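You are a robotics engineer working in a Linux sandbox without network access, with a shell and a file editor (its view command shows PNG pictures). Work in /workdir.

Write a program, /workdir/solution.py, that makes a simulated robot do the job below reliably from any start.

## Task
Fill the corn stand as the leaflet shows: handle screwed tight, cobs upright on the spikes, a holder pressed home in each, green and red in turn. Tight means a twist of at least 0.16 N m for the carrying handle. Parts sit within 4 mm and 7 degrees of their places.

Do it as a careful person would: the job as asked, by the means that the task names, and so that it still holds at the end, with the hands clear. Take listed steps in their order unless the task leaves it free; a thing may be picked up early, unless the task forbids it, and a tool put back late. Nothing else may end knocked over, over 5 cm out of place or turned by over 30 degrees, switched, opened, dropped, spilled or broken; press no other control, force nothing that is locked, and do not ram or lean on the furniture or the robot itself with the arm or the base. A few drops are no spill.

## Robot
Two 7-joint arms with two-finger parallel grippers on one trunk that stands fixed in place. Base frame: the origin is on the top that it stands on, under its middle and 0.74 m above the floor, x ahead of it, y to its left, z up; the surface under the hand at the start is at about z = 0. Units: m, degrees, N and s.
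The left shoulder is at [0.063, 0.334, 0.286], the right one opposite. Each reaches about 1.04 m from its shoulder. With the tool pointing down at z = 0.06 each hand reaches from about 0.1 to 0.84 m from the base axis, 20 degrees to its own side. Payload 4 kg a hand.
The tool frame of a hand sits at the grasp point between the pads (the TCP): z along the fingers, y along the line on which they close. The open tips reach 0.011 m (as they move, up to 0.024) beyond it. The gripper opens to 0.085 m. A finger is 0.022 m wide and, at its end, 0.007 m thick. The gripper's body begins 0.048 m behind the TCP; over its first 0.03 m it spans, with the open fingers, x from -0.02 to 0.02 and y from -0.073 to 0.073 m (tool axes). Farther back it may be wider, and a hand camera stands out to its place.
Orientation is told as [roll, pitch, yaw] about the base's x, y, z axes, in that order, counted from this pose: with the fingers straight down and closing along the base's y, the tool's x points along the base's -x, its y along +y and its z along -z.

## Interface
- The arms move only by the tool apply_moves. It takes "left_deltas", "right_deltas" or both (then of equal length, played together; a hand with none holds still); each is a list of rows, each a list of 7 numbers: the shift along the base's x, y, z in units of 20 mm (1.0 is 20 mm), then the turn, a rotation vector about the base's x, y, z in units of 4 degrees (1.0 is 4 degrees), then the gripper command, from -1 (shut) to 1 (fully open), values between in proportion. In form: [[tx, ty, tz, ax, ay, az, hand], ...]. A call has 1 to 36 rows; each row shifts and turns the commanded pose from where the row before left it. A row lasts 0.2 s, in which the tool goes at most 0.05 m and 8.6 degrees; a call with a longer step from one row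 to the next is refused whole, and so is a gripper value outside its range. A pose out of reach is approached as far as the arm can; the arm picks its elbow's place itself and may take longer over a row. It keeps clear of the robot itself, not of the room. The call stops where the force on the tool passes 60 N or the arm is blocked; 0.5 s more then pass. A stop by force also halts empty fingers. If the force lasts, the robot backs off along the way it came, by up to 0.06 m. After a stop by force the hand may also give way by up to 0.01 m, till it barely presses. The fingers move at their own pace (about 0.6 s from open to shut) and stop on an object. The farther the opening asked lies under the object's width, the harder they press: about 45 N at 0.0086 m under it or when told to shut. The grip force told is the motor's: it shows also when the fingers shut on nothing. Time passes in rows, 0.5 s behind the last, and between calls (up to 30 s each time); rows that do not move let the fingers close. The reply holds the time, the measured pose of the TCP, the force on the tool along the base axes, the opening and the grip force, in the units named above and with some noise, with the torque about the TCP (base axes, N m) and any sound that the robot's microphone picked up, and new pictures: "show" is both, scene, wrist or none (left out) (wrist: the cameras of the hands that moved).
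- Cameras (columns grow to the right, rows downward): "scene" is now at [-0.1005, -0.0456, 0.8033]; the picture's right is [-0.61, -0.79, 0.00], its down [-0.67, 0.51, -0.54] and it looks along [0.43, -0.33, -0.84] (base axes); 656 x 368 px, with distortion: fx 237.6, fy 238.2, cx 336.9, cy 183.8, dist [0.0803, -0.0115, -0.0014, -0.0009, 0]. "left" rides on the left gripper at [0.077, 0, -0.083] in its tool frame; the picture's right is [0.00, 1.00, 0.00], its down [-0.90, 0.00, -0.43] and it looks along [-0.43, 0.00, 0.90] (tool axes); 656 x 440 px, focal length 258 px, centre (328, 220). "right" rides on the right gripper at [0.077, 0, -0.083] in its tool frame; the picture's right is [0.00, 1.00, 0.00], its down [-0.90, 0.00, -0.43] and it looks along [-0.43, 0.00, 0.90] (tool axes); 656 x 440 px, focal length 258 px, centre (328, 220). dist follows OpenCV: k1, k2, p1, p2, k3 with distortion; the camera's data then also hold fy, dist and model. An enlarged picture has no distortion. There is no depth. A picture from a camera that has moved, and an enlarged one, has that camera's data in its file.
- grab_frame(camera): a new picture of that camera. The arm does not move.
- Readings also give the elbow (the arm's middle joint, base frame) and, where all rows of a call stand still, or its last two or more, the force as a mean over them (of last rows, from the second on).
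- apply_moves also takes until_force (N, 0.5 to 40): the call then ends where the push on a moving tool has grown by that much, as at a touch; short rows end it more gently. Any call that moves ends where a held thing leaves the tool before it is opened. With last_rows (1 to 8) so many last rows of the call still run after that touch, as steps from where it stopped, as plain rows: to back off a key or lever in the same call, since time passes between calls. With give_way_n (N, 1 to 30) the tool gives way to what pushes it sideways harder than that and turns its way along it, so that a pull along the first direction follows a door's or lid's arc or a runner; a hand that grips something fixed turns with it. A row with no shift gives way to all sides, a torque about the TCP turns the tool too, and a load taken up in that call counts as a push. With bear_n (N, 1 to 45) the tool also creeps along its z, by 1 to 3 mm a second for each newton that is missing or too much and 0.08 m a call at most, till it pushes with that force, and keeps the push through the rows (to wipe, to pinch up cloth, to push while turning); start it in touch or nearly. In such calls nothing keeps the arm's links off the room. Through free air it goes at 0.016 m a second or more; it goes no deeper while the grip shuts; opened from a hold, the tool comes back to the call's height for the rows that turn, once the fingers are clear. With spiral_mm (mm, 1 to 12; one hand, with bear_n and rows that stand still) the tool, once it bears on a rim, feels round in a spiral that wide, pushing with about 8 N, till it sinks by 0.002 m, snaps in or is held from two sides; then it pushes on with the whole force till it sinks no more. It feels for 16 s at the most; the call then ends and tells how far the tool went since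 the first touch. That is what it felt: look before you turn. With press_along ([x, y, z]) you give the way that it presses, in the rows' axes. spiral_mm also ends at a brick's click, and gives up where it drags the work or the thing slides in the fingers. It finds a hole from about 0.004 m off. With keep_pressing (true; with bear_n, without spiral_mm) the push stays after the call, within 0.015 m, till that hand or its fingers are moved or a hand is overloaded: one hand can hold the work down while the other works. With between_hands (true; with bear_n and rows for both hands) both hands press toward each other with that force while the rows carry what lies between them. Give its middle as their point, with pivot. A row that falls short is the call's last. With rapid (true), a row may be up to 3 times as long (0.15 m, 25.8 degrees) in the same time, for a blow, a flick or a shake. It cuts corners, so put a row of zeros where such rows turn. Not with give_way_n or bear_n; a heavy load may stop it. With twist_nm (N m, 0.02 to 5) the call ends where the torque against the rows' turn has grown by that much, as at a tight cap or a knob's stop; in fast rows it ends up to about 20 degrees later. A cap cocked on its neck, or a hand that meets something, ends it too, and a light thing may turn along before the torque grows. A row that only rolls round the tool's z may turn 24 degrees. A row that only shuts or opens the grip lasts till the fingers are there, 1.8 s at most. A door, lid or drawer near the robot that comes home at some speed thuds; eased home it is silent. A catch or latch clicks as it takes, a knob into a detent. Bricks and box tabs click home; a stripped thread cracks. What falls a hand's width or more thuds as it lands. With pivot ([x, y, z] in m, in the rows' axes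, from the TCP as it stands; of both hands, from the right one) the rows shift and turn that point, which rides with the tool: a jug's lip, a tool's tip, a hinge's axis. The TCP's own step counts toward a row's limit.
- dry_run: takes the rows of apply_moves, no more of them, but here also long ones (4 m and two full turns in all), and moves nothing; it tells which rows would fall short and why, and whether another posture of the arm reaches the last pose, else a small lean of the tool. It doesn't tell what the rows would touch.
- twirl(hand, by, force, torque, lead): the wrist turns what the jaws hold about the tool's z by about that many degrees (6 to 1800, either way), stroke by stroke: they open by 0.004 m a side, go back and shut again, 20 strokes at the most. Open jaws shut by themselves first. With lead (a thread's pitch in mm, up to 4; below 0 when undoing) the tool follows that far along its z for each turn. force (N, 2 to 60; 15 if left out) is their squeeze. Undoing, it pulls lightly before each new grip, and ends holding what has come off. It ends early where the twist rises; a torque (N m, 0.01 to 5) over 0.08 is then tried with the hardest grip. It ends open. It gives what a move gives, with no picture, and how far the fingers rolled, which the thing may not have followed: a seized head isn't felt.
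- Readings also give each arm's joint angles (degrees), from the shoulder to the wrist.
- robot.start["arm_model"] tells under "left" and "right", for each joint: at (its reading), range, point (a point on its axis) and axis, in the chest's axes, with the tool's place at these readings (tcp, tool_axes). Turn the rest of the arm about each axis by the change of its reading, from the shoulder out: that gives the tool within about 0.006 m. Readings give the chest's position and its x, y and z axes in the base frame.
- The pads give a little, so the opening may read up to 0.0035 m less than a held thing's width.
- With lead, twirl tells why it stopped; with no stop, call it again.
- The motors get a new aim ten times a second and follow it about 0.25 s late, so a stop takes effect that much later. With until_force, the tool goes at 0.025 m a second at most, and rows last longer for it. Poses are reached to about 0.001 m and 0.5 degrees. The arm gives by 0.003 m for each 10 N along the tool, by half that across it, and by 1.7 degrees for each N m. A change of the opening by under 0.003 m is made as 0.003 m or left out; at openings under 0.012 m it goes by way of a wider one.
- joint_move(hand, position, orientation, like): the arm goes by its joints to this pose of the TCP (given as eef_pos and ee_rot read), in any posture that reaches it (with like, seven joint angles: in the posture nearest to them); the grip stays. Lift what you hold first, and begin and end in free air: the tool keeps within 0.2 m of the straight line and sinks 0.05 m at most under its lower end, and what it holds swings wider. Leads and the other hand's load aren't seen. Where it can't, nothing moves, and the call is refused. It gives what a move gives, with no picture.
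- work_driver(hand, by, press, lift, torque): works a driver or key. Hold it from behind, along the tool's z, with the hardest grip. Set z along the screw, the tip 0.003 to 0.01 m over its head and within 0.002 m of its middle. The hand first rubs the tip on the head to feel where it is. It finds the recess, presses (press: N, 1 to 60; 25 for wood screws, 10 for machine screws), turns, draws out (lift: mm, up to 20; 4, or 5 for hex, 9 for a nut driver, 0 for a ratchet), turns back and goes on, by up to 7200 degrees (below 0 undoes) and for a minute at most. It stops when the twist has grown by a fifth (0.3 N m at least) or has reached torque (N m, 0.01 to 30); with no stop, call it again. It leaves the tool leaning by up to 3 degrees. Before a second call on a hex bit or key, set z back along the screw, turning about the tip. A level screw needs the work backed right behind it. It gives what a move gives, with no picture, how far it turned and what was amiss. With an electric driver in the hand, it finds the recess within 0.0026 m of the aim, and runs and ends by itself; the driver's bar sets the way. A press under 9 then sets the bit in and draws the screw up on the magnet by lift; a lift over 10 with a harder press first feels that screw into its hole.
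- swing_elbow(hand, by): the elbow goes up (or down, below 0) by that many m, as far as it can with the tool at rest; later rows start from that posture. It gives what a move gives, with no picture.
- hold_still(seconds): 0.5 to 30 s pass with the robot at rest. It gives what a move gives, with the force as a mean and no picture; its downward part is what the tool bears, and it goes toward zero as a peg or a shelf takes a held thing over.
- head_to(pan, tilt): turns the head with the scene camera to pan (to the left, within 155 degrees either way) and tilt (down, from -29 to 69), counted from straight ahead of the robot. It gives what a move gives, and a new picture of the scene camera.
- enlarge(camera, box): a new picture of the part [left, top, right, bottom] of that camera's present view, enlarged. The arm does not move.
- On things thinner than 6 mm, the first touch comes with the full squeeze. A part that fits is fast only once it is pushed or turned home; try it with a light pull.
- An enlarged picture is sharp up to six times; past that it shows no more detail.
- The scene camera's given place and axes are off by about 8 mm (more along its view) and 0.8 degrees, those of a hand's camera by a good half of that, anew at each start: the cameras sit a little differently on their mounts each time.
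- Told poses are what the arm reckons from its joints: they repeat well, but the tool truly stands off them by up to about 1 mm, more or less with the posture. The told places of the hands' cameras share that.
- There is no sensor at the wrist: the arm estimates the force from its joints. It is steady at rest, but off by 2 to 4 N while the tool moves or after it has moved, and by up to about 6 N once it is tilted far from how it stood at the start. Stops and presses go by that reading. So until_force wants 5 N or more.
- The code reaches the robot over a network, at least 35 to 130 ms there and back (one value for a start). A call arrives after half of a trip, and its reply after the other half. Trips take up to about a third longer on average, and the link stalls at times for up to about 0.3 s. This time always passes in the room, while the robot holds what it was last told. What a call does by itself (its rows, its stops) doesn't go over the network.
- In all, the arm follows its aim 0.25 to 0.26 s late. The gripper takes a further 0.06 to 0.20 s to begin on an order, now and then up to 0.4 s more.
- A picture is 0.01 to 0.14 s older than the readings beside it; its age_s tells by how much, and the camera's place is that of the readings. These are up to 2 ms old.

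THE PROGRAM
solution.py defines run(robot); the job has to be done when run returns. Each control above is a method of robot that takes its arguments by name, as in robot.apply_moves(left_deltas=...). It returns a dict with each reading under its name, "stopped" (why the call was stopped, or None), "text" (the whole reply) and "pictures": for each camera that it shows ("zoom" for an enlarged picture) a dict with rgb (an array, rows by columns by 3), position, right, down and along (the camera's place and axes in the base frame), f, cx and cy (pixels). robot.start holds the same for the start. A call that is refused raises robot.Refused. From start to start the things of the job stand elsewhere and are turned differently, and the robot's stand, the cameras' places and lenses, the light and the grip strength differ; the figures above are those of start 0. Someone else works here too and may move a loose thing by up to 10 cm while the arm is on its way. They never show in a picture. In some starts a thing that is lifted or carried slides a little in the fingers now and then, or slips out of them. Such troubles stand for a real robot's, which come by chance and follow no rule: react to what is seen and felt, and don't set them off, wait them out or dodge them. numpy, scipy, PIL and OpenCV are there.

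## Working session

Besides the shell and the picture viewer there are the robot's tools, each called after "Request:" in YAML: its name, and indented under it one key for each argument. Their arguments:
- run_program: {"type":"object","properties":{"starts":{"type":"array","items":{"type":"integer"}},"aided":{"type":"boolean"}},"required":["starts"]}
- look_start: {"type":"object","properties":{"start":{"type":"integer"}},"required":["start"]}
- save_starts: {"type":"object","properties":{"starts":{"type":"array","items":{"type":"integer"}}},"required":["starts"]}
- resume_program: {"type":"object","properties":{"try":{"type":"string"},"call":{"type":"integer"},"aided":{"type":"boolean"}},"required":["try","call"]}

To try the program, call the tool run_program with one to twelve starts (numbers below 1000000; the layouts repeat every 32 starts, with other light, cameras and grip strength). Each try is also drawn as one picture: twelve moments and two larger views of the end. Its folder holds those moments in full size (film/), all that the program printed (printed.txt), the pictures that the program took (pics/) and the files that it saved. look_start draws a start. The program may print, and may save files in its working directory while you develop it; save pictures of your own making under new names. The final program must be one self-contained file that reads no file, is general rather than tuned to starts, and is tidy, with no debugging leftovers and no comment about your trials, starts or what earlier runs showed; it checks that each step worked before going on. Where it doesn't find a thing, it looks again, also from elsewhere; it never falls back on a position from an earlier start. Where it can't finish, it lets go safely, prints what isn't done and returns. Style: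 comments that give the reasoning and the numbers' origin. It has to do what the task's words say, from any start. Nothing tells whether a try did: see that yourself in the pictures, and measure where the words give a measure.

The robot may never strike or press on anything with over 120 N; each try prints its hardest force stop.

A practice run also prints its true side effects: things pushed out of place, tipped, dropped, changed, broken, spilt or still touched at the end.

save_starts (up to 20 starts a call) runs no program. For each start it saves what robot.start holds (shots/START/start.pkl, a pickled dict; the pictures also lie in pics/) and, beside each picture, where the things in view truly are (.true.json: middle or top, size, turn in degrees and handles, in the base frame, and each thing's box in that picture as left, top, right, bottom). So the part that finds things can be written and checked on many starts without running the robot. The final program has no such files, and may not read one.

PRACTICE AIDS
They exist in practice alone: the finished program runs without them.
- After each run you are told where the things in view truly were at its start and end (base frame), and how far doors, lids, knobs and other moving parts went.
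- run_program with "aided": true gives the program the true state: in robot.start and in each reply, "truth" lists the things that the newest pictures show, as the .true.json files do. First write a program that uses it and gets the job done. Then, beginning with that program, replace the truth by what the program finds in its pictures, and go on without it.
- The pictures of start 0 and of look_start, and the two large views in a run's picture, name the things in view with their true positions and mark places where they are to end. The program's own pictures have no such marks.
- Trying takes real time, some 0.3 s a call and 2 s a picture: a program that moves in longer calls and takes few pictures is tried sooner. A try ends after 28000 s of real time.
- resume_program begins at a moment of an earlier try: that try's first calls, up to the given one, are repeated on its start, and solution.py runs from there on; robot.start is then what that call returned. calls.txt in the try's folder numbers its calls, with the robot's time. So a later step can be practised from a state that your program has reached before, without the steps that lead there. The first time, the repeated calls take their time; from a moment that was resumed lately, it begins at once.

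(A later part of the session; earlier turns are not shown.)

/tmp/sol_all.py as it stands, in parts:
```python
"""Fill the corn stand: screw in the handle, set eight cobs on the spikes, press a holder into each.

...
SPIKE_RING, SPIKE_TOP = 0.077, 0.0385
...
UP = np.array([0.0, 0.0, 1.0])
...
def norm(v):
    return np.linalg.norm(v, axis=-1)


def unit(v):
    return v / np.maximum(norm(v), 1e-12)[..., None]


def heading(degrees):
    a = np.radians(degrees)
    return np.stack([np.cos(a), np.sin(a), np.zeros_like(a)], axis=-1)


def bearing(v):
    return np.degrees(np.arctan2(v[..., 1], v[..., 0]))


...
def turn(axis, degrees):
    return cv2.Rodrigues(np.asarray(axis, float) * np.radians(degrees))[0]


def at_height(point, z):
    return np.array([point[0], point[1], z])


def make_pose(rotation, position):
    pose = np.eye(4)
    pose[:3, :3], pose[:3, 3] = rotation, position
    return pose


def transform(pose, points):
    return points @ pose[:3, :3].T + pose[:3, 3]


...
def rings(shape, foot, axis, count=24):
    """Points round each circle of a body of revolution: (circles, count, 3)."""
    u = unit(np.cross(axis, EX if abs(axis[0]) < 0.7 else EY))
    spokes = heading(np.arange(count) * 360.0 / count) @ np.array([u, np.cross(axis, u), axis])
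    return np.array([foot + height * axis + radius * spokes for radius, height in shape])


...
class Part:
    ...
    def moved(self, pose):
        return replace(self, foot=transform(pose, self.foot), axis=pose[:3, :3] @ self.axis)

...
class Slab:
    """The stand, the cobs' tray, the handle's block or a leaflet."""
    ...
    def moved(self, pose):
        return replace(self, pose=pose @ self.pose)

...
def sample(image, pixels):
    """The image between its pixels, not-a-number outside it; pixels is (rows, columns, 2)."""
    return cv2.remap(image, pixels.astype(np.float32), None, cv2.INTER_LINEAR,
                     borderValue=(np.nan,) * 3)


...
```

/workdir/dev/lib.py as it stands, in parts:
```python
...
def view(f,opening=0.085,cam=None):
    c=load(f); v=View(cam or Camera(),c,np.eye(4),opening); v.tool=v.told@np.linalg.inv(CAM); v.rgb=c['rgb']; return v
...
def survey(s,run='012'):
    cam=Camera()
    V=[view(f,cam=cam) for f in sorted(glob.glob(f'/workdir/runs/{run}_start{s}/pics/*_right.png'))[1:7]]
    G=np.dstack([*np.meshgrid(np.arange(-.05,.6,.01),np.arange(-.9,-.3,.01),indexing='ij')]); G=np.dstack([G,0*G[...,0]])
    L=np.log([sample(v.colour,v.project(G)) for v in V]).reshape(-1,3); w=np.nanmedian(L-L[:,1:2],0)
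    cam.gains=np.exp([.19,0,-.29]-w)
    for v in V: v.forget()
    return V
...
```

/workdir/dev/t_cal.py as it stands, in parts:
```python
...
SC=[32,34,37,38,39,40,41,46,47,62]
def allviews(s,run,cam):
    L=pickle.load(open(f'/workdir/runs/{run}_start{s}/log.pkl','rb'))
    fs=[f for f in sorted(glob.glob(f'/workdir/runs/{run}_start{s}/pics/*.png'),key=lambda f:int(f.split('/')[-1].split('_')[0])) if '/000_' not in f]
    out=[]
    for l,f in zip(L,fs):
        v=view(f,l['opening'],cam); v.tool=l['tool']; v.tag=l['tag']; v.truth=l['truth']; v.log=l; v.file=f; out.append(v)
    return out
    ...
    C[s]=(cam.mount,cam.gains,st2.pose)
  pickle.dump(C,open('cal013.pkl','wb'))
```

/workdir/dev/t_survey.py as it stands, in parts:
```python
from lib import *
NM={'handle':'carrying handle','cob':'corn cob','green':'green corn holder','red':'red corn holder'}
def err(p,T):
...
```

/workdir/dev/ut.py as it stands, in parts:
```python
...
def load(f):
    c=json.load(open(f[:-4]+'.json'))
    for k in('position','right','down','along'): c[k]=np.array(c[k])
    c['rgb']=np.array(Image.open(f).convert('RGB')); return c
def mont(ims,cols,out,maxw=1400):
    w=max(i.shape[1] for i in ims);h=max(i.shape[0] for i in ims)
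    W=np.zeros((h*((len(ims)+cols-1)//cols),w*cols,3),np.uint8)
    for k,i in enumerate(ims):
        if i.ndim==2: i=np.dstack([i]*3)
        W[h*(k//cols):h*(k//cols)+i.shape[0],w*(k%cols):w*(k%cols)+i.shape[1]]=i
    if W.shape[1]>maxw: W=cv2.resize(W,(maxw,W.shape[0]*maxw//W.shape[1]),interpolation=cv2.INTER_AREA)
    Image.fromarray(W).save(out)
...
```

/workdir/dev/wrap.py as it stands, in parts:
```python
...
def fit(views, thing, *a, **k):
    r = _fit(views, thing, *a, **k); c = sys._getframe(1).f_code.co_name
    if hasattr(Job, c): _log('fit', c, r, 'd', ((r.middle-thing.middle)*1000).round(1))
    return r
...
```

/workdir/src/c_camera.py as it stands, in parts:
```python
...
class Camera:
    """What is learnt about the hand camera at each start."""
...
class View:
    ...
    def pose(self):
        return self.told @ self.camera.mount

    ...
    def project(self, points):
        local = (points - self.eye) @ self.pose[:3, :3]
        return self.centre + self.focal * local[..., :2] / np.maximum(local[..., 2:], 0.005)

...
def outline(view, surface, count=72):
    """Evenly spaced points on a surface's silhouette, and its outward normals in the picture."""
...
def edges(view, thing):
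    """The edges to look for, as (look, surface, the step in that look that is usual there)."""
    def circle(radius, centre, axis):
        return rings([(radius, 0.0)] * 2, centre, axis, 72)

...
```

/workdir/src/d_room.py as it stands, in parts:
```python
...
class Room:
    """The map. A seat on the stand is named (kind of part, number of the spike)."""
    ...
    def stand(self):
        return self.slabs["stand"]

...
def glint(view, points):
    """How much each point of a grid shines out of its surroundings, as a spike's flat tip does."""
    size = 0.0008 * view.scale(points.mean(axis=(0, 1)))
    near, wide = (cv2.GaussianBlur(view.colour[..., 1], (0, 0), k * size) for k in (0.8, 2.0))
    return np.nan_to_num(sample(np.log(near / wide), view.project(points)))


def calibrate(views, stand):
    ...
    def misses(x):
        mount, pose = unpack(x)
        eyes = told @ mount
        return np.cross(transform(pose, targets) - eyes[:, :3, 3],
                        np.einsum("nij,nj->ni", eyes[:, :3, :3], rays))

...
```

```bash
cd /workdir; grep -v "travel\|PIC" runs/014_start34/log.txt | head -130 | cut -c1-200
```

```text
     0 >map_room
    51   fit calibrate_camera stand([ 306.  -372.6] 0.0 m0.62) d [0.8 1.2 3.6]
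    51  calibrate_camera [6] -> None stand([ 310.2 -370.3] 0.1 m0.48) [-2.2 -3.2  1.2]
    51 map_room -> None
    51       stand([ 309.4 -371.2] 0.1 m0.65)
    51       tray([ 286.8 -108.6] 1.3 m0.75)
    51       block([ 316.8 -614.2] 0.5 m0.23)
    51       handle([ 370.1 -610.4   24. ] [0. 0. 1.] m0.80)
    51       cob([366.4 -39.9   4. ] [0. 0. 1.] m0.78)
    51       cob([ 205.6 -110.2    4. ] [0. 0. 1.] m0.78)
    51       cob([ 370.3 -175.1    4. ] [0. 0. 1.] m0.77)
    51       cob([204.  -41.7   4. ] [0. 0. 1.] m0.74)
    51       cob([ 368.4 -107.1    4. ] [0. 0. 1.] m0.73)
    51       cob([ 288.4 -176.4    4. ] [0. 0. 1.] m0.67)
    51       cob([ 206.2 -178.1    4. ] [0. 0. 1.] m0.67)
    51       cob([284.5 -41.7   4. ] [0. 0. 1.] m0.66)
    51       green([ 519.5 -563.6   10.8] [-0.875 -0.468 -0.122] m0.75)
    51       green([ 143.7 -455.2   10.8] [-0.081 -0.989 -0.122] m0.74)
    51       green([ 158.6 -689.3   10.8] [-0.95   0.288 -0.122] m0.74)
    51       green([ 130.7 -549.4   10.8] [-0.358 -0.926 -0.122] m0.73)
    51       red([  54.9 -514.1   10.8] [ 0.673 -0.73  -0.122] m0.76)
    51       red([ 263.6 -817.8   10.8] [ 0.468  0.875 -0.122] m0.75)
    51       red([ 471.7 -290.8   10.8] [-0.872 -0.475 -0.122] m0.73)
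    51       red([ 158.9 -390.2   10.8] [-0.95  -0.288 -0.122] m0.70)
    51 >fill ('handle', 0)
    51  >pick handle([ 370.1 -610.4   24. ] [0. 0. 1.] m0.80) plan
    66    fit look_again handle([ 370.3 -610.1   24. ] [0. 0. 1.] m0.70) d [0.2 0.3 0. ]
    66   look_again handle([ 370.1 -610.4   24. ] [0. 0. 1.] m0.80) -> handle([ 370.1 -610.4   24. ] [0. 0. 1.] m0.70)
    74   lower [ 370.1 -610.4  162.1] -> False at [ 370.1 -610.4  161. ] F [-2. -1. -0.] op 47.3
    77   rise -> None at [ 370.2 -610.6  252.2] F [-1.  1. -2.] op 31.5
    77  pick -> handle([ 370.1 -610.4   24. ] [0. 0. 1.] m0.70) held handle([  0.2  -0.  137.2] [-0.002  0.    -1.   ] m0.70)
    77  >insert ('handle', 0)
    79    fit locate_seat stand([ 310.2 -369.9] 0.1 m0.57) d [0.8 1.3 0. ]
    79   locate_seat ('handle', 0) -> [ 0.3094 -0.3712  0.016 ]
    79    fit measure_held handle([ 309.5 -368.9  111.6] [-0.002  0.061  0.998] m0.80) d [0.  6.8 6. ]
    79   measure_held -> None held handle([  0.2  -0.  137.2] [-0.002  0.    -1.   ] m0.70)
    87   lower [ 309.4 -371.2  153.2] -> True at [ 309.9 -370.4  158.4] F [-2.  1. -1.] op 31.5
    89   press 6.0 [-1.2 -0.2 -0.9] -> None at [ 309.9 -370.5  158.4] F [-1.  3.  4.] op 31.5
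    89  insert -> Stop([ 309.4 -371.2  153.2] z[-0. -0. -1.] cam90 op41 c0.2)
    89   twirl chest axes: [[1.0, 0.0, 0.0], [0.0, 1.0, 0.0], [0.0, 0.0, 1.0]] | head pan, tilt: [-49.5, 63.7] | fingers rolled: 720.0 | strokes: 5
   140   STOP twirl the twist at the wrist rose to the torque asked for
   140   twirl head pan, tilt: [-49.5, 63.7] | fingers rolled: 682.0 | strokes: 6 | stopped: the twist at the wrist rose to the torque asked for
   209  screw_tight -> None at [ 309.2 -370.4  154.8] F [-1. -1. -1.] op 47.3
   212  rise -> None at [ 309.  -370.3  244.6] F [-2.  1. -2.] op 42.0
   214   fit inspect_stand stand([ 310.  -370.7] 0.1 m0.56) d [0.6 0.6 0. ]
   214  inspect_stand -> view stand([ 310.  -370.7] -0.1 m0.56)
   214   fit shows_seated handle([ 310.1 -370.8   16. ] [0. 0. 1.] m0.84) d [ 0.1 -0.1  0. ]
   214  shows_seated view ('handle', 0) -> True
   214 fill -> None
   214 >shift red([ 471.7 -290.8   10.8] [-0.872 -0.475 -0.122] m0.73)
   214  >pick red([ 471.7 -290.8   10.8] [-0.872 -0.475 -0.122] m0.73) <lambda>
   220   look_again red([ 471.7 -290.8   10.8] [-0.872 -0.475 -0.122] m0.73) -> red([ 472.9 -291.2   10.8] [-0.875 -0.469 -0.122] m0.74)
   226   lower [ 456.2 -300.1   28.2] -> False at [ 456.5 -300.    28.1] F [-2. -0. -1.] op 28.8
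   230   rise -> None at [ 456.  -300.1  117.9] F [-1.  0. -2.] op 15.5
   230  pick -> red([ 472.9 -291.2   10.8] [-0.875 -0.469 -0.122] m0.74) held red([18.6 -0.  17.3] [-0.993  0.     0.12 ] m0.74)
   230 !shift Trouble('found no free spot')
   230 >back_off
   240   lower [ 456.2 -300.1   28.2] -> False at [ 456.4 -300.2   28.2] F [ 0. -0. -0.] op 15.5
   243   rise -> None at [ 455.9 -300.2  118.5] F [-2. -1.  0.] op 27.9
   243  put_down Stop([ 456.2 -300.1   28.2] z[ 0.  0. -1.] cam28 op29 c0.0) -> None
   243 back_off -> None
   243 >map_room
   258 map_room -> None
   258       stand([ 308.7 -371.1] -0.1 m0.66)
   258       tray([ 286.6 -108.9] 1.2 m0.72)
   258       block([ 315.4 -615.9] -179.0 m0.24)
   258       cob([ 288.9 -176.3    4. ] [0. 0. 1.] m0.81)
   258       cob([366.9 -39.6   4. ] [0. 0. 1.] m0.79)
   258       cob([ 370.5 -175.3    4. ] [0. 0. 1.] m0.78)
   258       cob([ 206.4 -178.8    4. ] [0. 0. 1.] m0.78)
   258       cob([285.3 -41.    4. ] [0. 0. 1.] m0.78)
   258       cob([ 368.5 -107.     4. ] [0. 0. 1.] m0.75)
   258       cob([ 205.2 -110.3    4. ] [0. 0. 1.] m0.70)
   258       cob([203.4 -41.6   4. ] [0. 0. 1.] m0.45)
   258       green([ 519.7 -563.8   10.8] [-0.875 -0.468 -0.122] m0.77)
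   258       green([ 158.9 -689.1   10.8] [-0.95   0.288 -0.122] m0.74)
   258       green([ 144.2 -455.1   10.8] [-0.08  -0.989 -0.122] m0.74)
   258       green([ 132.4 -550.6   10.8] [-0.439 -0.89  -0.122] m0.74)
   258       red([ 263.9 -817.8   10.8] [ 0.482  0.868 -0.122] m0.78)
   258       red([  55.6 -514.1   10.8] [ 0.654 -0.747 -0.122] m0.74)
   258       red([ 470.8 -288.4   10.8] [-0.851 -0.511 -0.122] m0.72)
   258       red([ 159.3 -390.9   10.8] [-0.959 -0.257 -0.122] m0.71)
   258 >shift red([ 470.8 -288.4   10.8] [-0.851 -0.511 -0.122] m0.72)
   258  >pick red([ 470.8 -288.4   10.8] [-0.851 -0.511 -0.122] m0.72) <lambda>
   275   look_again red([ 470.8 -288.4   10.8] [-0.851 -0.511 -0.122] m0.72) -> red([ 472.1 -288.1   10.8] [-0.854 -0.505 -0.122] m0.71)
   282   lower [ 455.8 -297.7   28.2] -> False at [ 456.  -298.1   28.4] F [-1. -1. -1.] op 27.9
   285   rise -> None at [ 455.6 -297.7  118.3] F [-2. -2. -1.] op 15.5
   285  pick -> red([ 472.1 -288.1   10.8] [-0.854 -0.505 -0.122] m0.71) held red([19.  -0.  17.5] [-0.993 -0.     0.12 ] m0.71)
   285 !shift Trouble('found no free spot')
   285 >back_off
   295   lower [ 455.8 -297.7   28.2] -> False at [ 456.3 -297.9   28.5] F [-2. -0. -0.] op 15.5
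   298   rise -> None at [ 455.8 -297.5  118.3] F [-2. -1. -0.] op 28.8
   298  put_down Stop([ 455.8 -297.7   28.2] z[ 0.  0. -1.] cam31 op29 c0.0) -> None
   298 back_off -> None
   298 >map_room
   313 map_room -> None
   313       stand([ 309.  -371.7] -0.1 m0.61)
   313       tray([ 287.2 -107.5] -179.6 m0.63)
   313       block([ 313.1 -614.6] 0.4 m0.23)
   313       cob([286.1 -39.9   4. ] [0. 0. 1.] m0.81)
   313       cob([ 370.8 -174.4    4. ] [0. 0. 1.] m0.81)
   313       cob([ 205.5 -109.7    4. ] [0. 0. 1.] m0.79)
   313       cob([ 369.7 -107.     4. ] [0. 0. 1.] m0.79)
   313       cob([204.5 -42.2   4. ] [0. 0. 1.] m0.79)
   313       cob([ 206.2 -179.9    4. ] [0. 0. 1.] m0.73)
   313       cob([ 289.1 -177.2    4. ] [0. 0. 1.] m0.67)
   313       cob([367.  -40.5   4. ] [0. 0. 1.] m0.63)
   313       green([ 142.9 -455.5   10.8] [-0.033 -0.992 -0.122] m0.76)
   313       green([ 519.5 -564.3   10.8] [-0.875 -0.468 -0.122] m0.75)
   313       green([ 130.4 -548.9   10.8] [-0.364 -0.923 -0.122] m0.74)
   313       green([ 158.5 -689.5   10.8] [-0.95   0.288 -0.122] m0.73)
   313       red([ 263.6 -818.2   10.8] [ 0.468  0.875 -0.122] m0.74)
   313       red([  54.6 -514.1   10.8] [ 0.654 -0.746 -0.122] m0.73)
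   313       red([ 159.7 -391.4   10.8] [-0.959 -0.256 -0.122] m0.70)
   313       red([ 467.  -282.    10.8] [-0.792 -0.598 -0.122] m0.65)
   313 >shift red([ 159.7 -391.4   10.8] [-0.959 -0.256 -0.122] m0.70)
   313  >pick red([ 159.7 -391.4   10.8] [-0.959 -0.256 -0.122] m0.70) <lambda>
   327   look_again red([ 159.7 -391.4   10.8] [-0.959 -0.256 -0.122] m0.70) -> red([ 158.9 -390.2   10.8] [-0.957 -0.262 -0.122] m0.56)
   334   lower [ 151.2 -397.9   26.1] -> False at [ 151.5 -397.7   26.8] F [-2.  2. -1.] op 59.2
   338   rise -> None at [ 151.1 -398.4  116.4] F [-3.  0. -4.] op 50.8
   338  pick -> red([ 158.9 -390.2   10.8] [-0.957 -0.262 -0.122] m0.56) held red([ 4.1 -0.  15.6] [0.573 0.    0.819] m0.56)
   338 !shift Trouble('found no free spot')
   338 >back_off
   348   lower [ 151.2 -397.9   26.1] -> False at [ 151.4 -397.7   26.4] F [-2.  1. -0.] op 50.8
   351   rise -> None at [ 151.  -398.   116.2] F [-3.  1. -1.] op 59.6
   351  put_down Stop([ 151.2 -397.9   26.1] z[-0.15  0.55 -0.82] cam-75 op59 c7.6) -> None
   351 back_off -> None
   351 >map_room
   365 map_room -> None
   365       stand([ 309.8 -370.7] -0.1 m0.74)
```

View /workdir/runs/014_start34/film.png

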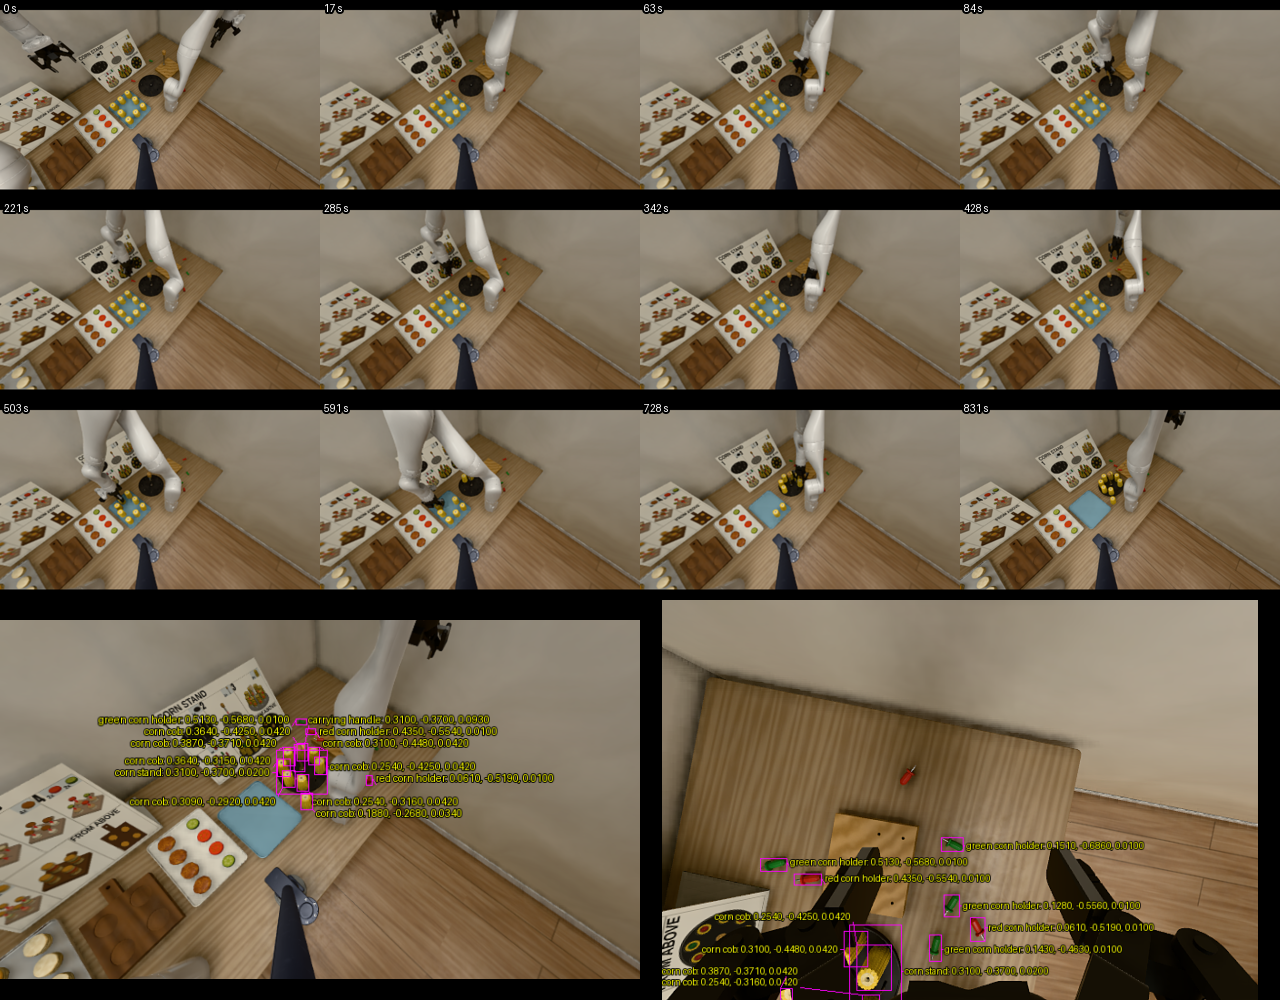

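```bash
cd /workdir && grep -v "PIC\|^ *[0-9]* \{7,\}" runs/014_start34/log.txt | awk '$1>=700 && $1<=745' | cut -c1-170; echo ...;  grep -v "PIC\|^ *[0-9]* \{7,\}" runs/014_start34/log.txt | awk '$1>=770' | cut -c1-170; grep "fit measure_held\|fit locate\|fit insp\|fit shows" runs/014_start34/log.txt | sort -k3,3 -s| awk '{print $3,$(NF-4),$(NF-3),$(NF-2),$(NF-1),$NF}' | paste - - - 
```

```text
   700   travel Stop([ 279.  -317.4  264.9] z[ 0.09 -0.15 -0.98] cam-60 op85 c0.2) 0.0 -> None
   700   fit inspect_stand stand([ 309.1 -370.6] -0.1 m0.35) d [-0.6  0.   0. ]
   700  inspect_stand -> view stand([ 309.1 -370.6] -0.1 m0.35)
   700   fit shows_seated cob([ 307.5 -293.1    8. ] [0. 0. 1.] m0.63) d [-1.7  0.5  0. ]
   700  shows_seated view ('cob', 2) -> True
   700 fill -> None
   700 >fill ('cob', 5)
   700  >pick cob([ 289.3 -176.5    4. ] [0. 0. 1.] m0.80) plan
   705   travel Stop([ 291.  -178.2   63.7] z[-0.24  0.24 -0.94] cam-45 op60 c5.5) -> None
   705   look_again cob([ 289.3 -176.5    4. ] [0. 0. 1.] m0.80) -> cob([ 289.6 -177.3    4. ] [0. 0. 1.] m0.41)
   706   travel Stop([ 291.4 -179.    63.7] z[-0.24  0.24 -0.94] cam-45 op60 c5.0) -> None
   712   lower [ 291.4 -179.    63.7] -> False at [ 291.5 -178.7   63.9] F [-2.  0. -0.] op 60.1
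   716   rise -> None at [ 290.7 -179.3  153.6] F [-2. -1. -2.] op 42.0
   716  pick -> cob([ 289.6 -177.3    4. ] [0. 0. 1.] m0.41) held cob([18.2  0.  57.2] [-0.34 -0.   -0.94] m0.41)
   716  >insert ('cob', 5)
   720   travel Stop([ 255.7 -427.    68. ] z[-0.17  0.29 -0.94] cam-60 op54 c3.7) -> None
   720    fit locate_seat stand([ 309.5 -370.6] -0.1 m0.24) d [0.4 0.  0. ]
   720   locate_seat ('cob', 5) -> [ 0.2546 -0.4249  0.008 ]
   720    fit measure_held cob([ 257.4 -429.9  108.9] [-0.009  0.009  1.   ] m0.27) d [ 2.6 -4.7 11.4]
   720   measure_held -> None held cob([18.2  0.  57.2] [-0.34 -0.   -0.94] m0.41)
   722   travel Stop([ 255.7 -427.    68. ] z[-0.17  0.29 -0.94] cam-60 op54 c3.2) -> None
   728   lower [ 255.7 -427.    68. ] -> False at [ 256.  -427.7   68.7] F [ 1. -3.  0.] op 42.0
   733   press 20.0 [-1.2  0.  -2.6] -> None at [ 256.2 -427.9   67.8] F [ 0. -1.  0.] op 42.0
   733  insert -> Stop([ 255.7 -427.    68. ] z[-0.17  0.29 -0.94] cam-60 op54 c3.2)
   736  rise -> None at [ 255.7 -427.4  157.3] F [ 0.  1. -2.] op 53.6
   739   travel Stop([ 247.7 -370.6  264.9] z[ 0.17 -0.   -0.98] cam-0 op85 c0.3) 0.0 -> None
   739   fit inspect_stand stand([ 309.5 -370.2] -0.1 m0.29) d [0.4 0.4 0. ]
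   739  inspect_stand -> view stand([ 309.5 -370.2] 0.6 m0.29)
   739   fit shows_seated cob([ 254.9 -423.     8. ] [0. 0. 1.] m0.69) d [-0.7  2.3  0. ]
   739  shows_seated view ('cob', 5) -> True
   739 fill -> None
   739 >fill ('cob', 3)
   739  >pick cob([ 205.  -110.6    4. ] [0. 0. 1.] m0.69) plan
   744   travel Stop([ 206.8 -108.9   63.7] z[-0.24 -0.24 -0.94] cam45 op60 c6.5) -> None
   744   look_again cob([ 205.  -110.6    4. ] [0. 0. 1.] m0.69) -> cob([ 204.9 -108.9    4. ] [0. 0. 1.] m0.48)
   745   travel Stop([ 206.6 -107.2   63.7] z[-0.24 -0.24 -0.94] cam45 op60 c5.9) -> None
...
   772  rise -> None at [ 255.9 -314.6  155.7] F [-0. -1. -1.] op 53.6
   775   travel Stop([ 248.1 -370.2  264.9] z[ 0.17 -0.   -0.98] cam-0 op85 c0.3) 0.0 -> None
   775   fit inspect_stand stand([ 309.1 -370. ] 0.6 m0.21) d [-0.4  0.2  0. ]
   775  inspect_stand -> view stand([ 309.1 -370. ] 0.9 m0.21)
   775   fit shows_seated cob([ 253.6 -317.4    8. ] [0. 0. 1.] m0.53) d [-0.3 -1.   0. ]
   775  shows_seated view ('cob', 3) -> True
   775 fill -> None
   775 >fill ('cob', 4)
   775  >shift cob([ 206.4 -178.6    4. ] [0. 0. 1.] m0.77)
   775   >pick cob([ 206.4 -178.6    4. ] [0. 0. 1.] m0.77) <lambda>
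   780    travel Stop([ 210.3 -179.7   62.8] z[-0.55  0.15 -0.82] cam-15 op60 c3.6) -> None
   780    look_again cob([ 206.4 -178.6    4. ] [0. 0. 1.] m0.77) -> cob([ 206.4 -177.5    4. ] [0. 0. 1.] m0.44)
   780    travel Stop([ 210.3 -178.6   62.8] z[-0.55  0.15 -0.82] cam-15 op60 c3.0) -> None
   787    lower [ 210.3 -178.6   62.8] -> False at [ 210.  -178.4   62.5] F [-1. -1.  0.] op 59.6
   790    rise -> None at [ 210.  -178.8  152.2] F [-2. -2. -2.] op 42.0
   790   pick -> cob([ 206.4 -177.5    4. ] [0. 0. 1.] m0.44) held cob([30.4 -0.  50.3] [-0.572  0.    -0.82 ] m0.44)
   793    travel Stop([ 189.3 -264.4   58.6] z[-0.2  -0.54 -0.82] cam70 op54 c0.5) -> None
   799    lower [ 189.3 -264.4   58.6] -> False at [ 189.3 -264.2   58.7] F [-0. -2. -0.] op 42.0
   802    rise -> None at [ 188.7 -264.5  148.8] F [-0. -0.  2.] op 53.6
   802   put_down Stop([ 189.3 -264.4   58.6] z[-0.2  -0.54 -0.82] cam70 op54 c0.5) -> None
   809   travel Stop([ 218.7 -321.2  298.9] z[-0.09  0.15 -0.98] cam120 op85 c1.0) 0.0 -> None
   809  shift -> None
   809  >pick cob([ 252.1 -315.6    8. ] [0. 0. 1.] m0.71) plan
   809  !pick Trouble('found no grasp')
   809 !fill Trouble('found no grasp')
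   809 >back_off
   811 back_off -> None
   811 >map_room
   820  travel Stop([253.4  18.5 404.9] z[ 0.08  0.15 -0.98] cam61 op85 c0.7) 0.0 -> None
   822  travel Stop([ 424.7 -111.1  392.2] z[ 0.36  0.22 -0.91] cam31 op85 c0.8) 0.0 -> None
   824  travel Stop([ 458.7 -323.1  404.9] z[ 0.17  0.   -0.98] cam1 op85 c0.7) 0.0 -> None
   826  travel Stop([ 432.2 -536.3  392.2] z[ 0.37 -0.2  -0.91] cam-29 op85 c0.8) 0.0 -> None
   829  travel Stop([ 294.5 -652.6  404.9] z[ 0.1  -0.14 -0.98] cam-54 op85 c0.7) 0.0 -> None
   831  travel Stop([ 141.3 -747.6  392.2] z[ 0.08 -0.41 -0.91] cam-79 op85 c0.8) 0.0 -> None
   831 map_room -> None
   831 >fill ('cob', 4)
   831  >shift cob([ 188.8 -268.8    0. ] [0. 0. 1.] m0.59)
   831  !shift IndexError('list index out of range')
   831 !fill IndexError('list index out of range')
inspect_stand d [0.6 0.6 0. ]	inspect_stand d [-0.4 -0.2 0. ]	inspect_stand d [0.6 0.6 0. ]
inspect_stand d [-0.4 -0.8 0. ]	inspect_stand d [0.4 0.6 0. ]	inspect_stand d [-0.6 0. 0. ]
inspect_stand d [0.4 0.4 0. ]	inspect_stand d [-0.4 0.2 0. ]	locate_seat d [0.8 1.3 0. ]
locate_seat d [1.1 0. 0. ]	locate_seat [ 0.8 -0.8 0. ]	locate_seat [ 0.2 -0.2 0. ]
locate_seat [ 0. -0.4 0. ]	locate_seat d [0.2 0.4 0. ]	locate_seat d [0.4 0. 0. ]
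locate_seat d [-1.1 -0.9 0. ]	measure_held d [0. 6.8 6. ]	measure_held m0.68) d [-3.5 -4.2 -7.7]
measure_held d [ 0. 4.7 -7.7]	measure_held d [ 0. 5.8 -7.5]	measure_held d [ 2.9 3.5 -6.4]
measure_held m0.66) d [-2.8 3.3 -6.9]	measure_held d [ 2.6 -4.7 11.4]	measure_held d [-2.1 -3.7 -5. ]
shows_seated [ 0.1 -0.1 0. ]	shows_seated d [-2. 0.2 0. ]	shows_seated d [-1.2 1.3 0. ]
shows_seated d [-0.8 1.1 0. ]	shows_seated d [0. 1.6 0. ]	shows_seated d [-1.7 0.5 0. ]
shows_seated d [-0.7 2.3 0. ]	shows_seated d [-0.3 -1. 0. ]	
```

```bash
cd /workdir/dev && cat > rl.py <<'E'
from lib import *
NM={'handle':'carrying handle','cob':'corn cob','green':'green corn holder','red':'red corn holder','stand':'corn stand'}
def err(p,T):
    c=(p.top+p.nose)/2 if isinstance(p,Part) else p.middle
    return min((c-t['centre'] for t in T or [] if t['name']==NM[p.kind]),key=norm,default=np.full(3,np.nan))
def draw(v,things,z=1,col=(0,255,255),im=None):
    if im is None: im=cv2.resize(v.rgb,None,fx=z,fy=z,interpolation=cv2.INTER_CUBIC)
    for t in things:
        if (t.middle-v.eye)@v.pose[:3,2]<.03: continue
        for e in edges(v,t):
            p=(v.project(outline(v,e[1])[0])+.5)*z-.5
            for q in p: cv2.circle(im,tuple(np.clip(q*8,-9999,99999).round().astype(int).tolist()),10,col,-1,cv2.LINE_AA,3)
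    return im
def rviews(run,tags=None):
    d=glob.glob(f'/workdir/runs/{run}')[0]
    L=pickle.load(open(d+'/log.pkl','rb'))
    fs=[f for f in sorted(glob.glob(d+'/pics/*.png'),key=lambda f:int(f.split('/')[-1].split('_')[0])) if '/000_' not in f]
    for l,f in zip(L,fs[-len(L):]):
        if tags and l['tag'] not in tags: continue
        cam=Camera(); cam.mount,cam.gains=L[-1]['mount'],L[-1]['gains']
        v=view(f,l['opening'],cam); v.tool=l['tool']; v.tag=l['tag']; v.truth=l['truth']; v.log=l; v.file=f; v.run=d.split('/')[-1]
        R=Room(np.array([.06,-.33,.286])); R.scenery=l['scenery']; R.filled=l['filled']; R.slabs={k:Slab(k,p) for k,p in l['slabs'].items()}; R.loose=[Part(**p) for p in l['loose']]
        v.room=R; v.part=l['held'] and Part(**l['held']).moved(v.tool)
        yield v
def runs(pat): return [d.split('/')[-1] for d in sorted(glob.glob('/workdir/runs/'+pat))]
def central(v,things): return min(things,key=lambda p:norm(v.project(p.middle)-[328,220]))
E
python - <<'E'
from rl import *
ims=[]
for v in rviews('014_start34',['measure_held']):
    print(v.part.kind,err(v.part,v.truth)*1000); ims.append(draw(v,[v.part]))
ims=ims[:6]
for v in list(rviews('014_start34',['look_again']))[-3:]:
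    p=central(v,v.room.loose); p=fit([v],p,.009); print(err(p,v.truth)*1000,p.match); ims.append(draw(v,[p]))
mont(ims,3,'/tmp/a.png',1500)
E
```

```text
handle [ 0.4059 -0.0171  0.0002]
cob [1.9768 2.4909 0.0004]
cob [-0.2075 -1.4818 -0.0992]
cob [ 0.2915 -2.5228 -0.401 ]
cob [-1.4981 -1.9691 -0.0986]
cob [ 1.3056 -1.3683  0.2005]
cob [ 0.4913 -0.8869 -0.4952]
cob [ 1.0962  1.1148 -0.3004]
[ 1.6375 -0.2531  0.    ] 0.40971656198446077
[0.8548 1.0438 0.    ] 0.47509876717972055
[0.3756 0.483  0.    ] 0.438794037035657
```

View /tmp/a.png

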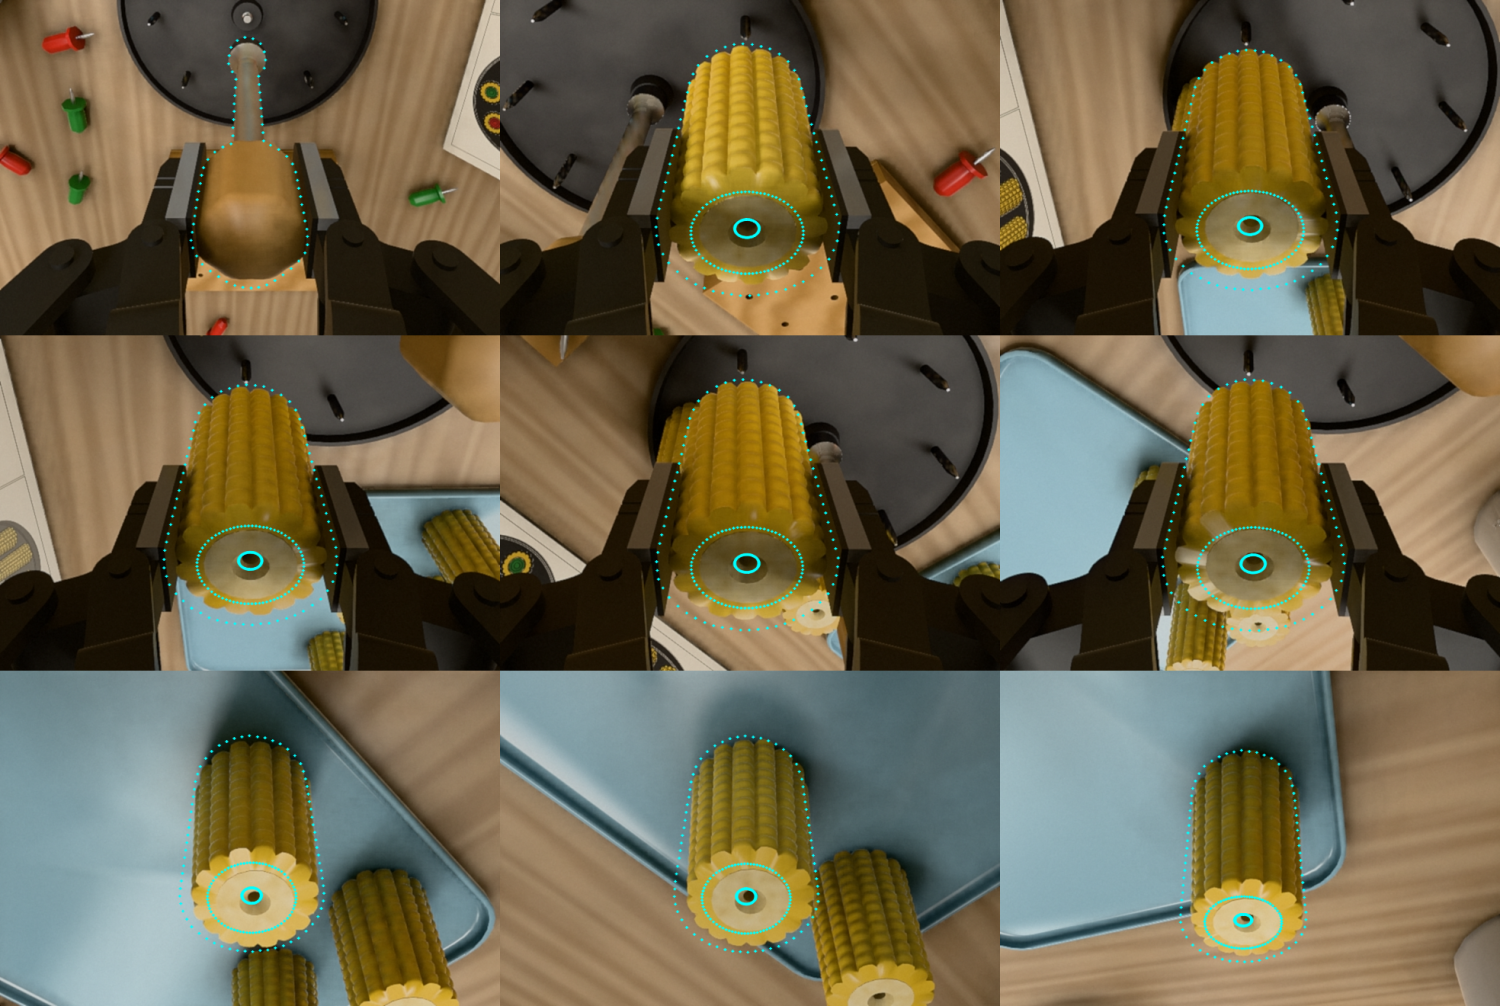

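```bash
cd /workdir/dev && python - <<'E'
from rl import *
import sol_all
V=[v for v in rviews('014_start34',['measure_held','look_again'])]
S=[]
for v in V:
    p=v.part if v.tag=='measure_held' else central(v,v.room.loose)
    if p.kind!='cob': continue
    p=Part('cob',p.foot-err(p,v.truth),UP); S.append((v,p))
print(len(S))
g=np.moveaxis(np.mgrid[-.025:.025:.0002,-.025:.025:.0002,0:1],0,-1)[:,:,0]
ims=[]
for v,p in S[:12]:
    Rz=turn(UP,bearing(v.eye-p.top))
    im=np.nan_to_num(sample(np.float32(v.rgb),v.project(p.top+g@Rz.T))).astype(np.uint8)
    for r in(4,13.5,21): cv2.circle(im,(125*8,125*8),int(r*5*8),(0,255,255),1,cv2.LINE_AA,3)
    ims.append(im)
mont(ims,6,'/tmp/a.png',1500)
# silhouette radius / height
for r in(.0195,.020,.0205,.021):
  for h0,h1 in((0,.068),(0.001,.067),(0.002,.066)):
    sol_all.edges=lambda view,t:[('cob',rings(((r,h0),(r,h1)),t.foot,t.axis),.8)]
    F=[fit([v],p,.003) for v,p in S]
    d=[(f.foot-p.foot)@unit(at_height(v.eye-p.top,0))*1000 for f,(v,p) in zip(F,S)]
    print(r,h0,h1,'%.3f'%np.mean([f.match for f in F]),'bias %.2f sd %.2f'%(np.mean(d),np.std(d)))
E
```

```text
16
0.0195 0 0.068 0.396 bias 3.21 sd 1.22
0.0195 0.001 0.067 0.387 bias 3.26 sd 1.54
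0.0195 0.002 0.066 0.358 bias 3.28 sd 1.94
0.02 0 0.068 0.438 bias 3.29 sd 1.15
0.02 0.001 0.067 0.448 bias 2.99 sd 1.17
0.02 0.002 0.066 0.430 bias 2.99 sd 1.72
0.0205 0 0.068 0.412 bias 3.33 sd 1.33
0.0205 0.001 0.067 0.441 bias 3.17 sd 0.99
0.0205 0.002 0.066 0.457 bias 2.95 sd 1.28
0.021 0 0.068 0.359 bias 2.61 sd 1.21
0.021 0.001 0.067 0.431 bias 3.19 sd 1.13
0.021 0.002 0.066 0.477 bias 2.83 sd 1.09
```

View /tmp/a.png

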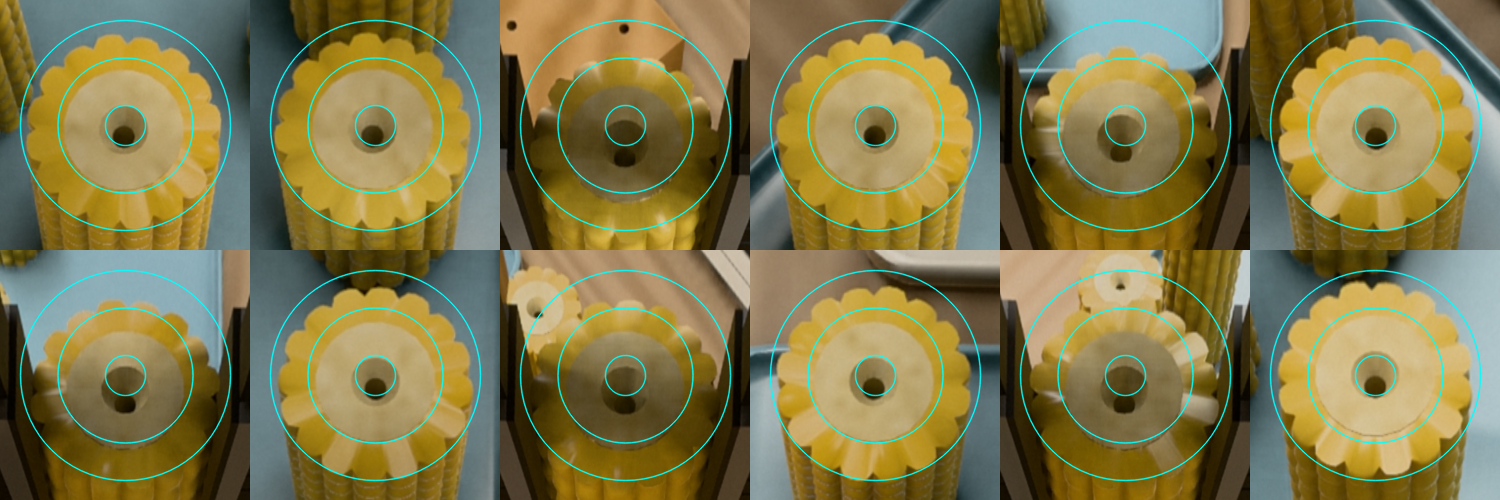

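```bash
cd /workdir/dev && cat > t_ba.py <<'E'
from rl import *
from t_cal import allviews,SC,truth
C=pickle.load(open('cal013.pkl','rb'))
D=[]
def sight(views,stand):
    tips = SPIKE_RING * heading(np.arange(8) * 45.0) + SPIKE_TOP * UP
    patch = np.moveaxis(np.mgrid[-0.004:0.004:0.0001, -0.004:0.004:0.0001, 0:1], 0, -1)[:, :, 0]; S=[]
    for view in views:
        for k,tip in enumerate(tips):
            points = transform(stand.pose, tip) + patch; shine = glint(view, points)
            if shine.max() > 0.1:
                w = np.maximum(shine - 0.7 * shine.max(), 0).ravel(); p=np.average(points.reshape(-1, 3), axis=0, weights=w)
                S.append((view.told,unit(p-view.eye)@view.pose[:3,:3],heading(45.*k)))
    return list(map(np.array,zip(*S)))
for s in SC:
    cam=Camera(); cam.mount,cam.gains,P=C[s]; Z=[v for v in allviews(s,'013',cam) if v.tag=='stand']
    D.append((s,P,sight(Z,Slab('stand',P))))
for r in runs(sys.argv[1]):
    Z=list(rviews(r,['calibrate_camera'])); W=list(rviews(r,['inspect_stand'])); st=W[0].room.stand
    D.append((r,st.pose,sight(Z,st)))
    T=W[-1].truth; c=[t for t in T if t['name']=='corn stand'][0]; print(c,[round(norm((np.array(t['centre'])-c['centre'])[:2])*1000,1).item() for t in T if t['name']=='corn cob'])
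def solve(free,D):
    def res(x):
        out=[]
        for i,(s,P,(told,rays,dirs)) in enumerate(D):
            y=x[2+10*i:12+10*i]; M=make_pose(cv2.Rodrigues(y[3:6])[0],y[:3]); pose=P@make_pose(turn(UP,y[8]),[y[6],y[7],0]); e=told@M
            r=unit(rays*[1,1,1+y[9]])
            m=np.cross(transform(pose,dirs*(SPIKE_RING+x[0])+(SPIKE_TOP+x[1])*UP)-e[:,:3,3],np.einsum('nij,nj->ni',e[:,:3,:3],r))
            out+=[m.ravel()/.0003,y[:6]/np.repeat([.005,.008],3),[y[9]/free[2]]]
        return np.concatenate(out+[x[:2]/free[:2]])
    r=least_squares(res,np.zeros(2+10*len(D)),loss='soft_l1',x_scale='jac'); x=r.x; Y=x[2:].reshape(-1,10)
    print(free,'cost %.0f'%r.cost,'ring/top',x[:2]*1000,'mean',Y[:,:3].mean(0)*1000,'\n  z',(Y[:,2]*1000).round(1),'\n  f%',(Y[:,9]*100).round(2))
for free in([1e-6,1e-6,1e-6],[.01,.01,1e-6],[1e-6,.01,1e-6],[.01,.01,.02]): solve(np.array(free),D)
E
python t_ba.py '014*'
```

```text
{'name': 'corn stand', 'centre': [0.31, -0.37, 0.02], 'size': [0.22, 0.22, 0.039], 'yaw': -90.0, 'tilt': 0, 'foot_top_z': [0.0, 0.039]} [78.0, 77.8, 218.4, 78.0, 78.5, 77.1, 77.0, 77.1]
{'name': 'corn stand', 'centre': [0.309, -0.569, 0.02], 'size': [0.22, 0.22, 0.039], 'yaw': -90.0, 'tilt': 0, 'foot_top_z': [0.0, 0.039]} [327.9, 260.8, 194.4, 325.4, 190.5, 344.1, 280.9, 220.5]
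[0. 0. 0.] cost 179 ring/top [ 0. -0.] mean [-2.4786 -2.3024  5.2143] 
  z [ 0.1  2.9  6.1  5.6  5.   7.8  7.5 -1.2 17.   6.9  1.4  3.5] 
  f% [ 0.  0.  0.  0.  0.  0.  0.  0. -0.  0.  0.  0.]
[0.01 0.01 0.  ] cost 160 ring/top [1.0447 0.4549] mean [-2.4716 -1.2345  1.1055] 
  z [-4.4 -1.5  1.8  1.2  0.6  3.5  3.2 -5.7 12.9  2.6 -1.5  0.6] 
  f% [-0. -0. -0.  0.  0. -0. -0.  0. -0.  0. -0.  0.]
[0.   0.01 0.  ] cost 178 ring/top [ 0.     -0.0728] mean [-2.4795 -2.3073  5.2885] 
  z [ 0.1  3.   6.2  5.7  5.   7.9  7.6 -1.1 17.1  7.   1.5  3.5] 
  f% [ 0.  0.  0.  0.  0.  0.  0.  0. -0.  0.  0.  0.]
[0.01 0.01 0.02] cost 158 ring/top [0.9526 0.4002] mean [-2.4751 -1.3026  1.1982] 
  z [-3.4 -0.1  2.3  1.1 -1.1  4.   4.  -7.2 13.9  1.7 -1.4  0.5] 
  f% [-0.19 -0.34 -0.05  0.19  0.77 -0.06 -0.16  0.66 -0.24  0.46  0.08  0.21]
```

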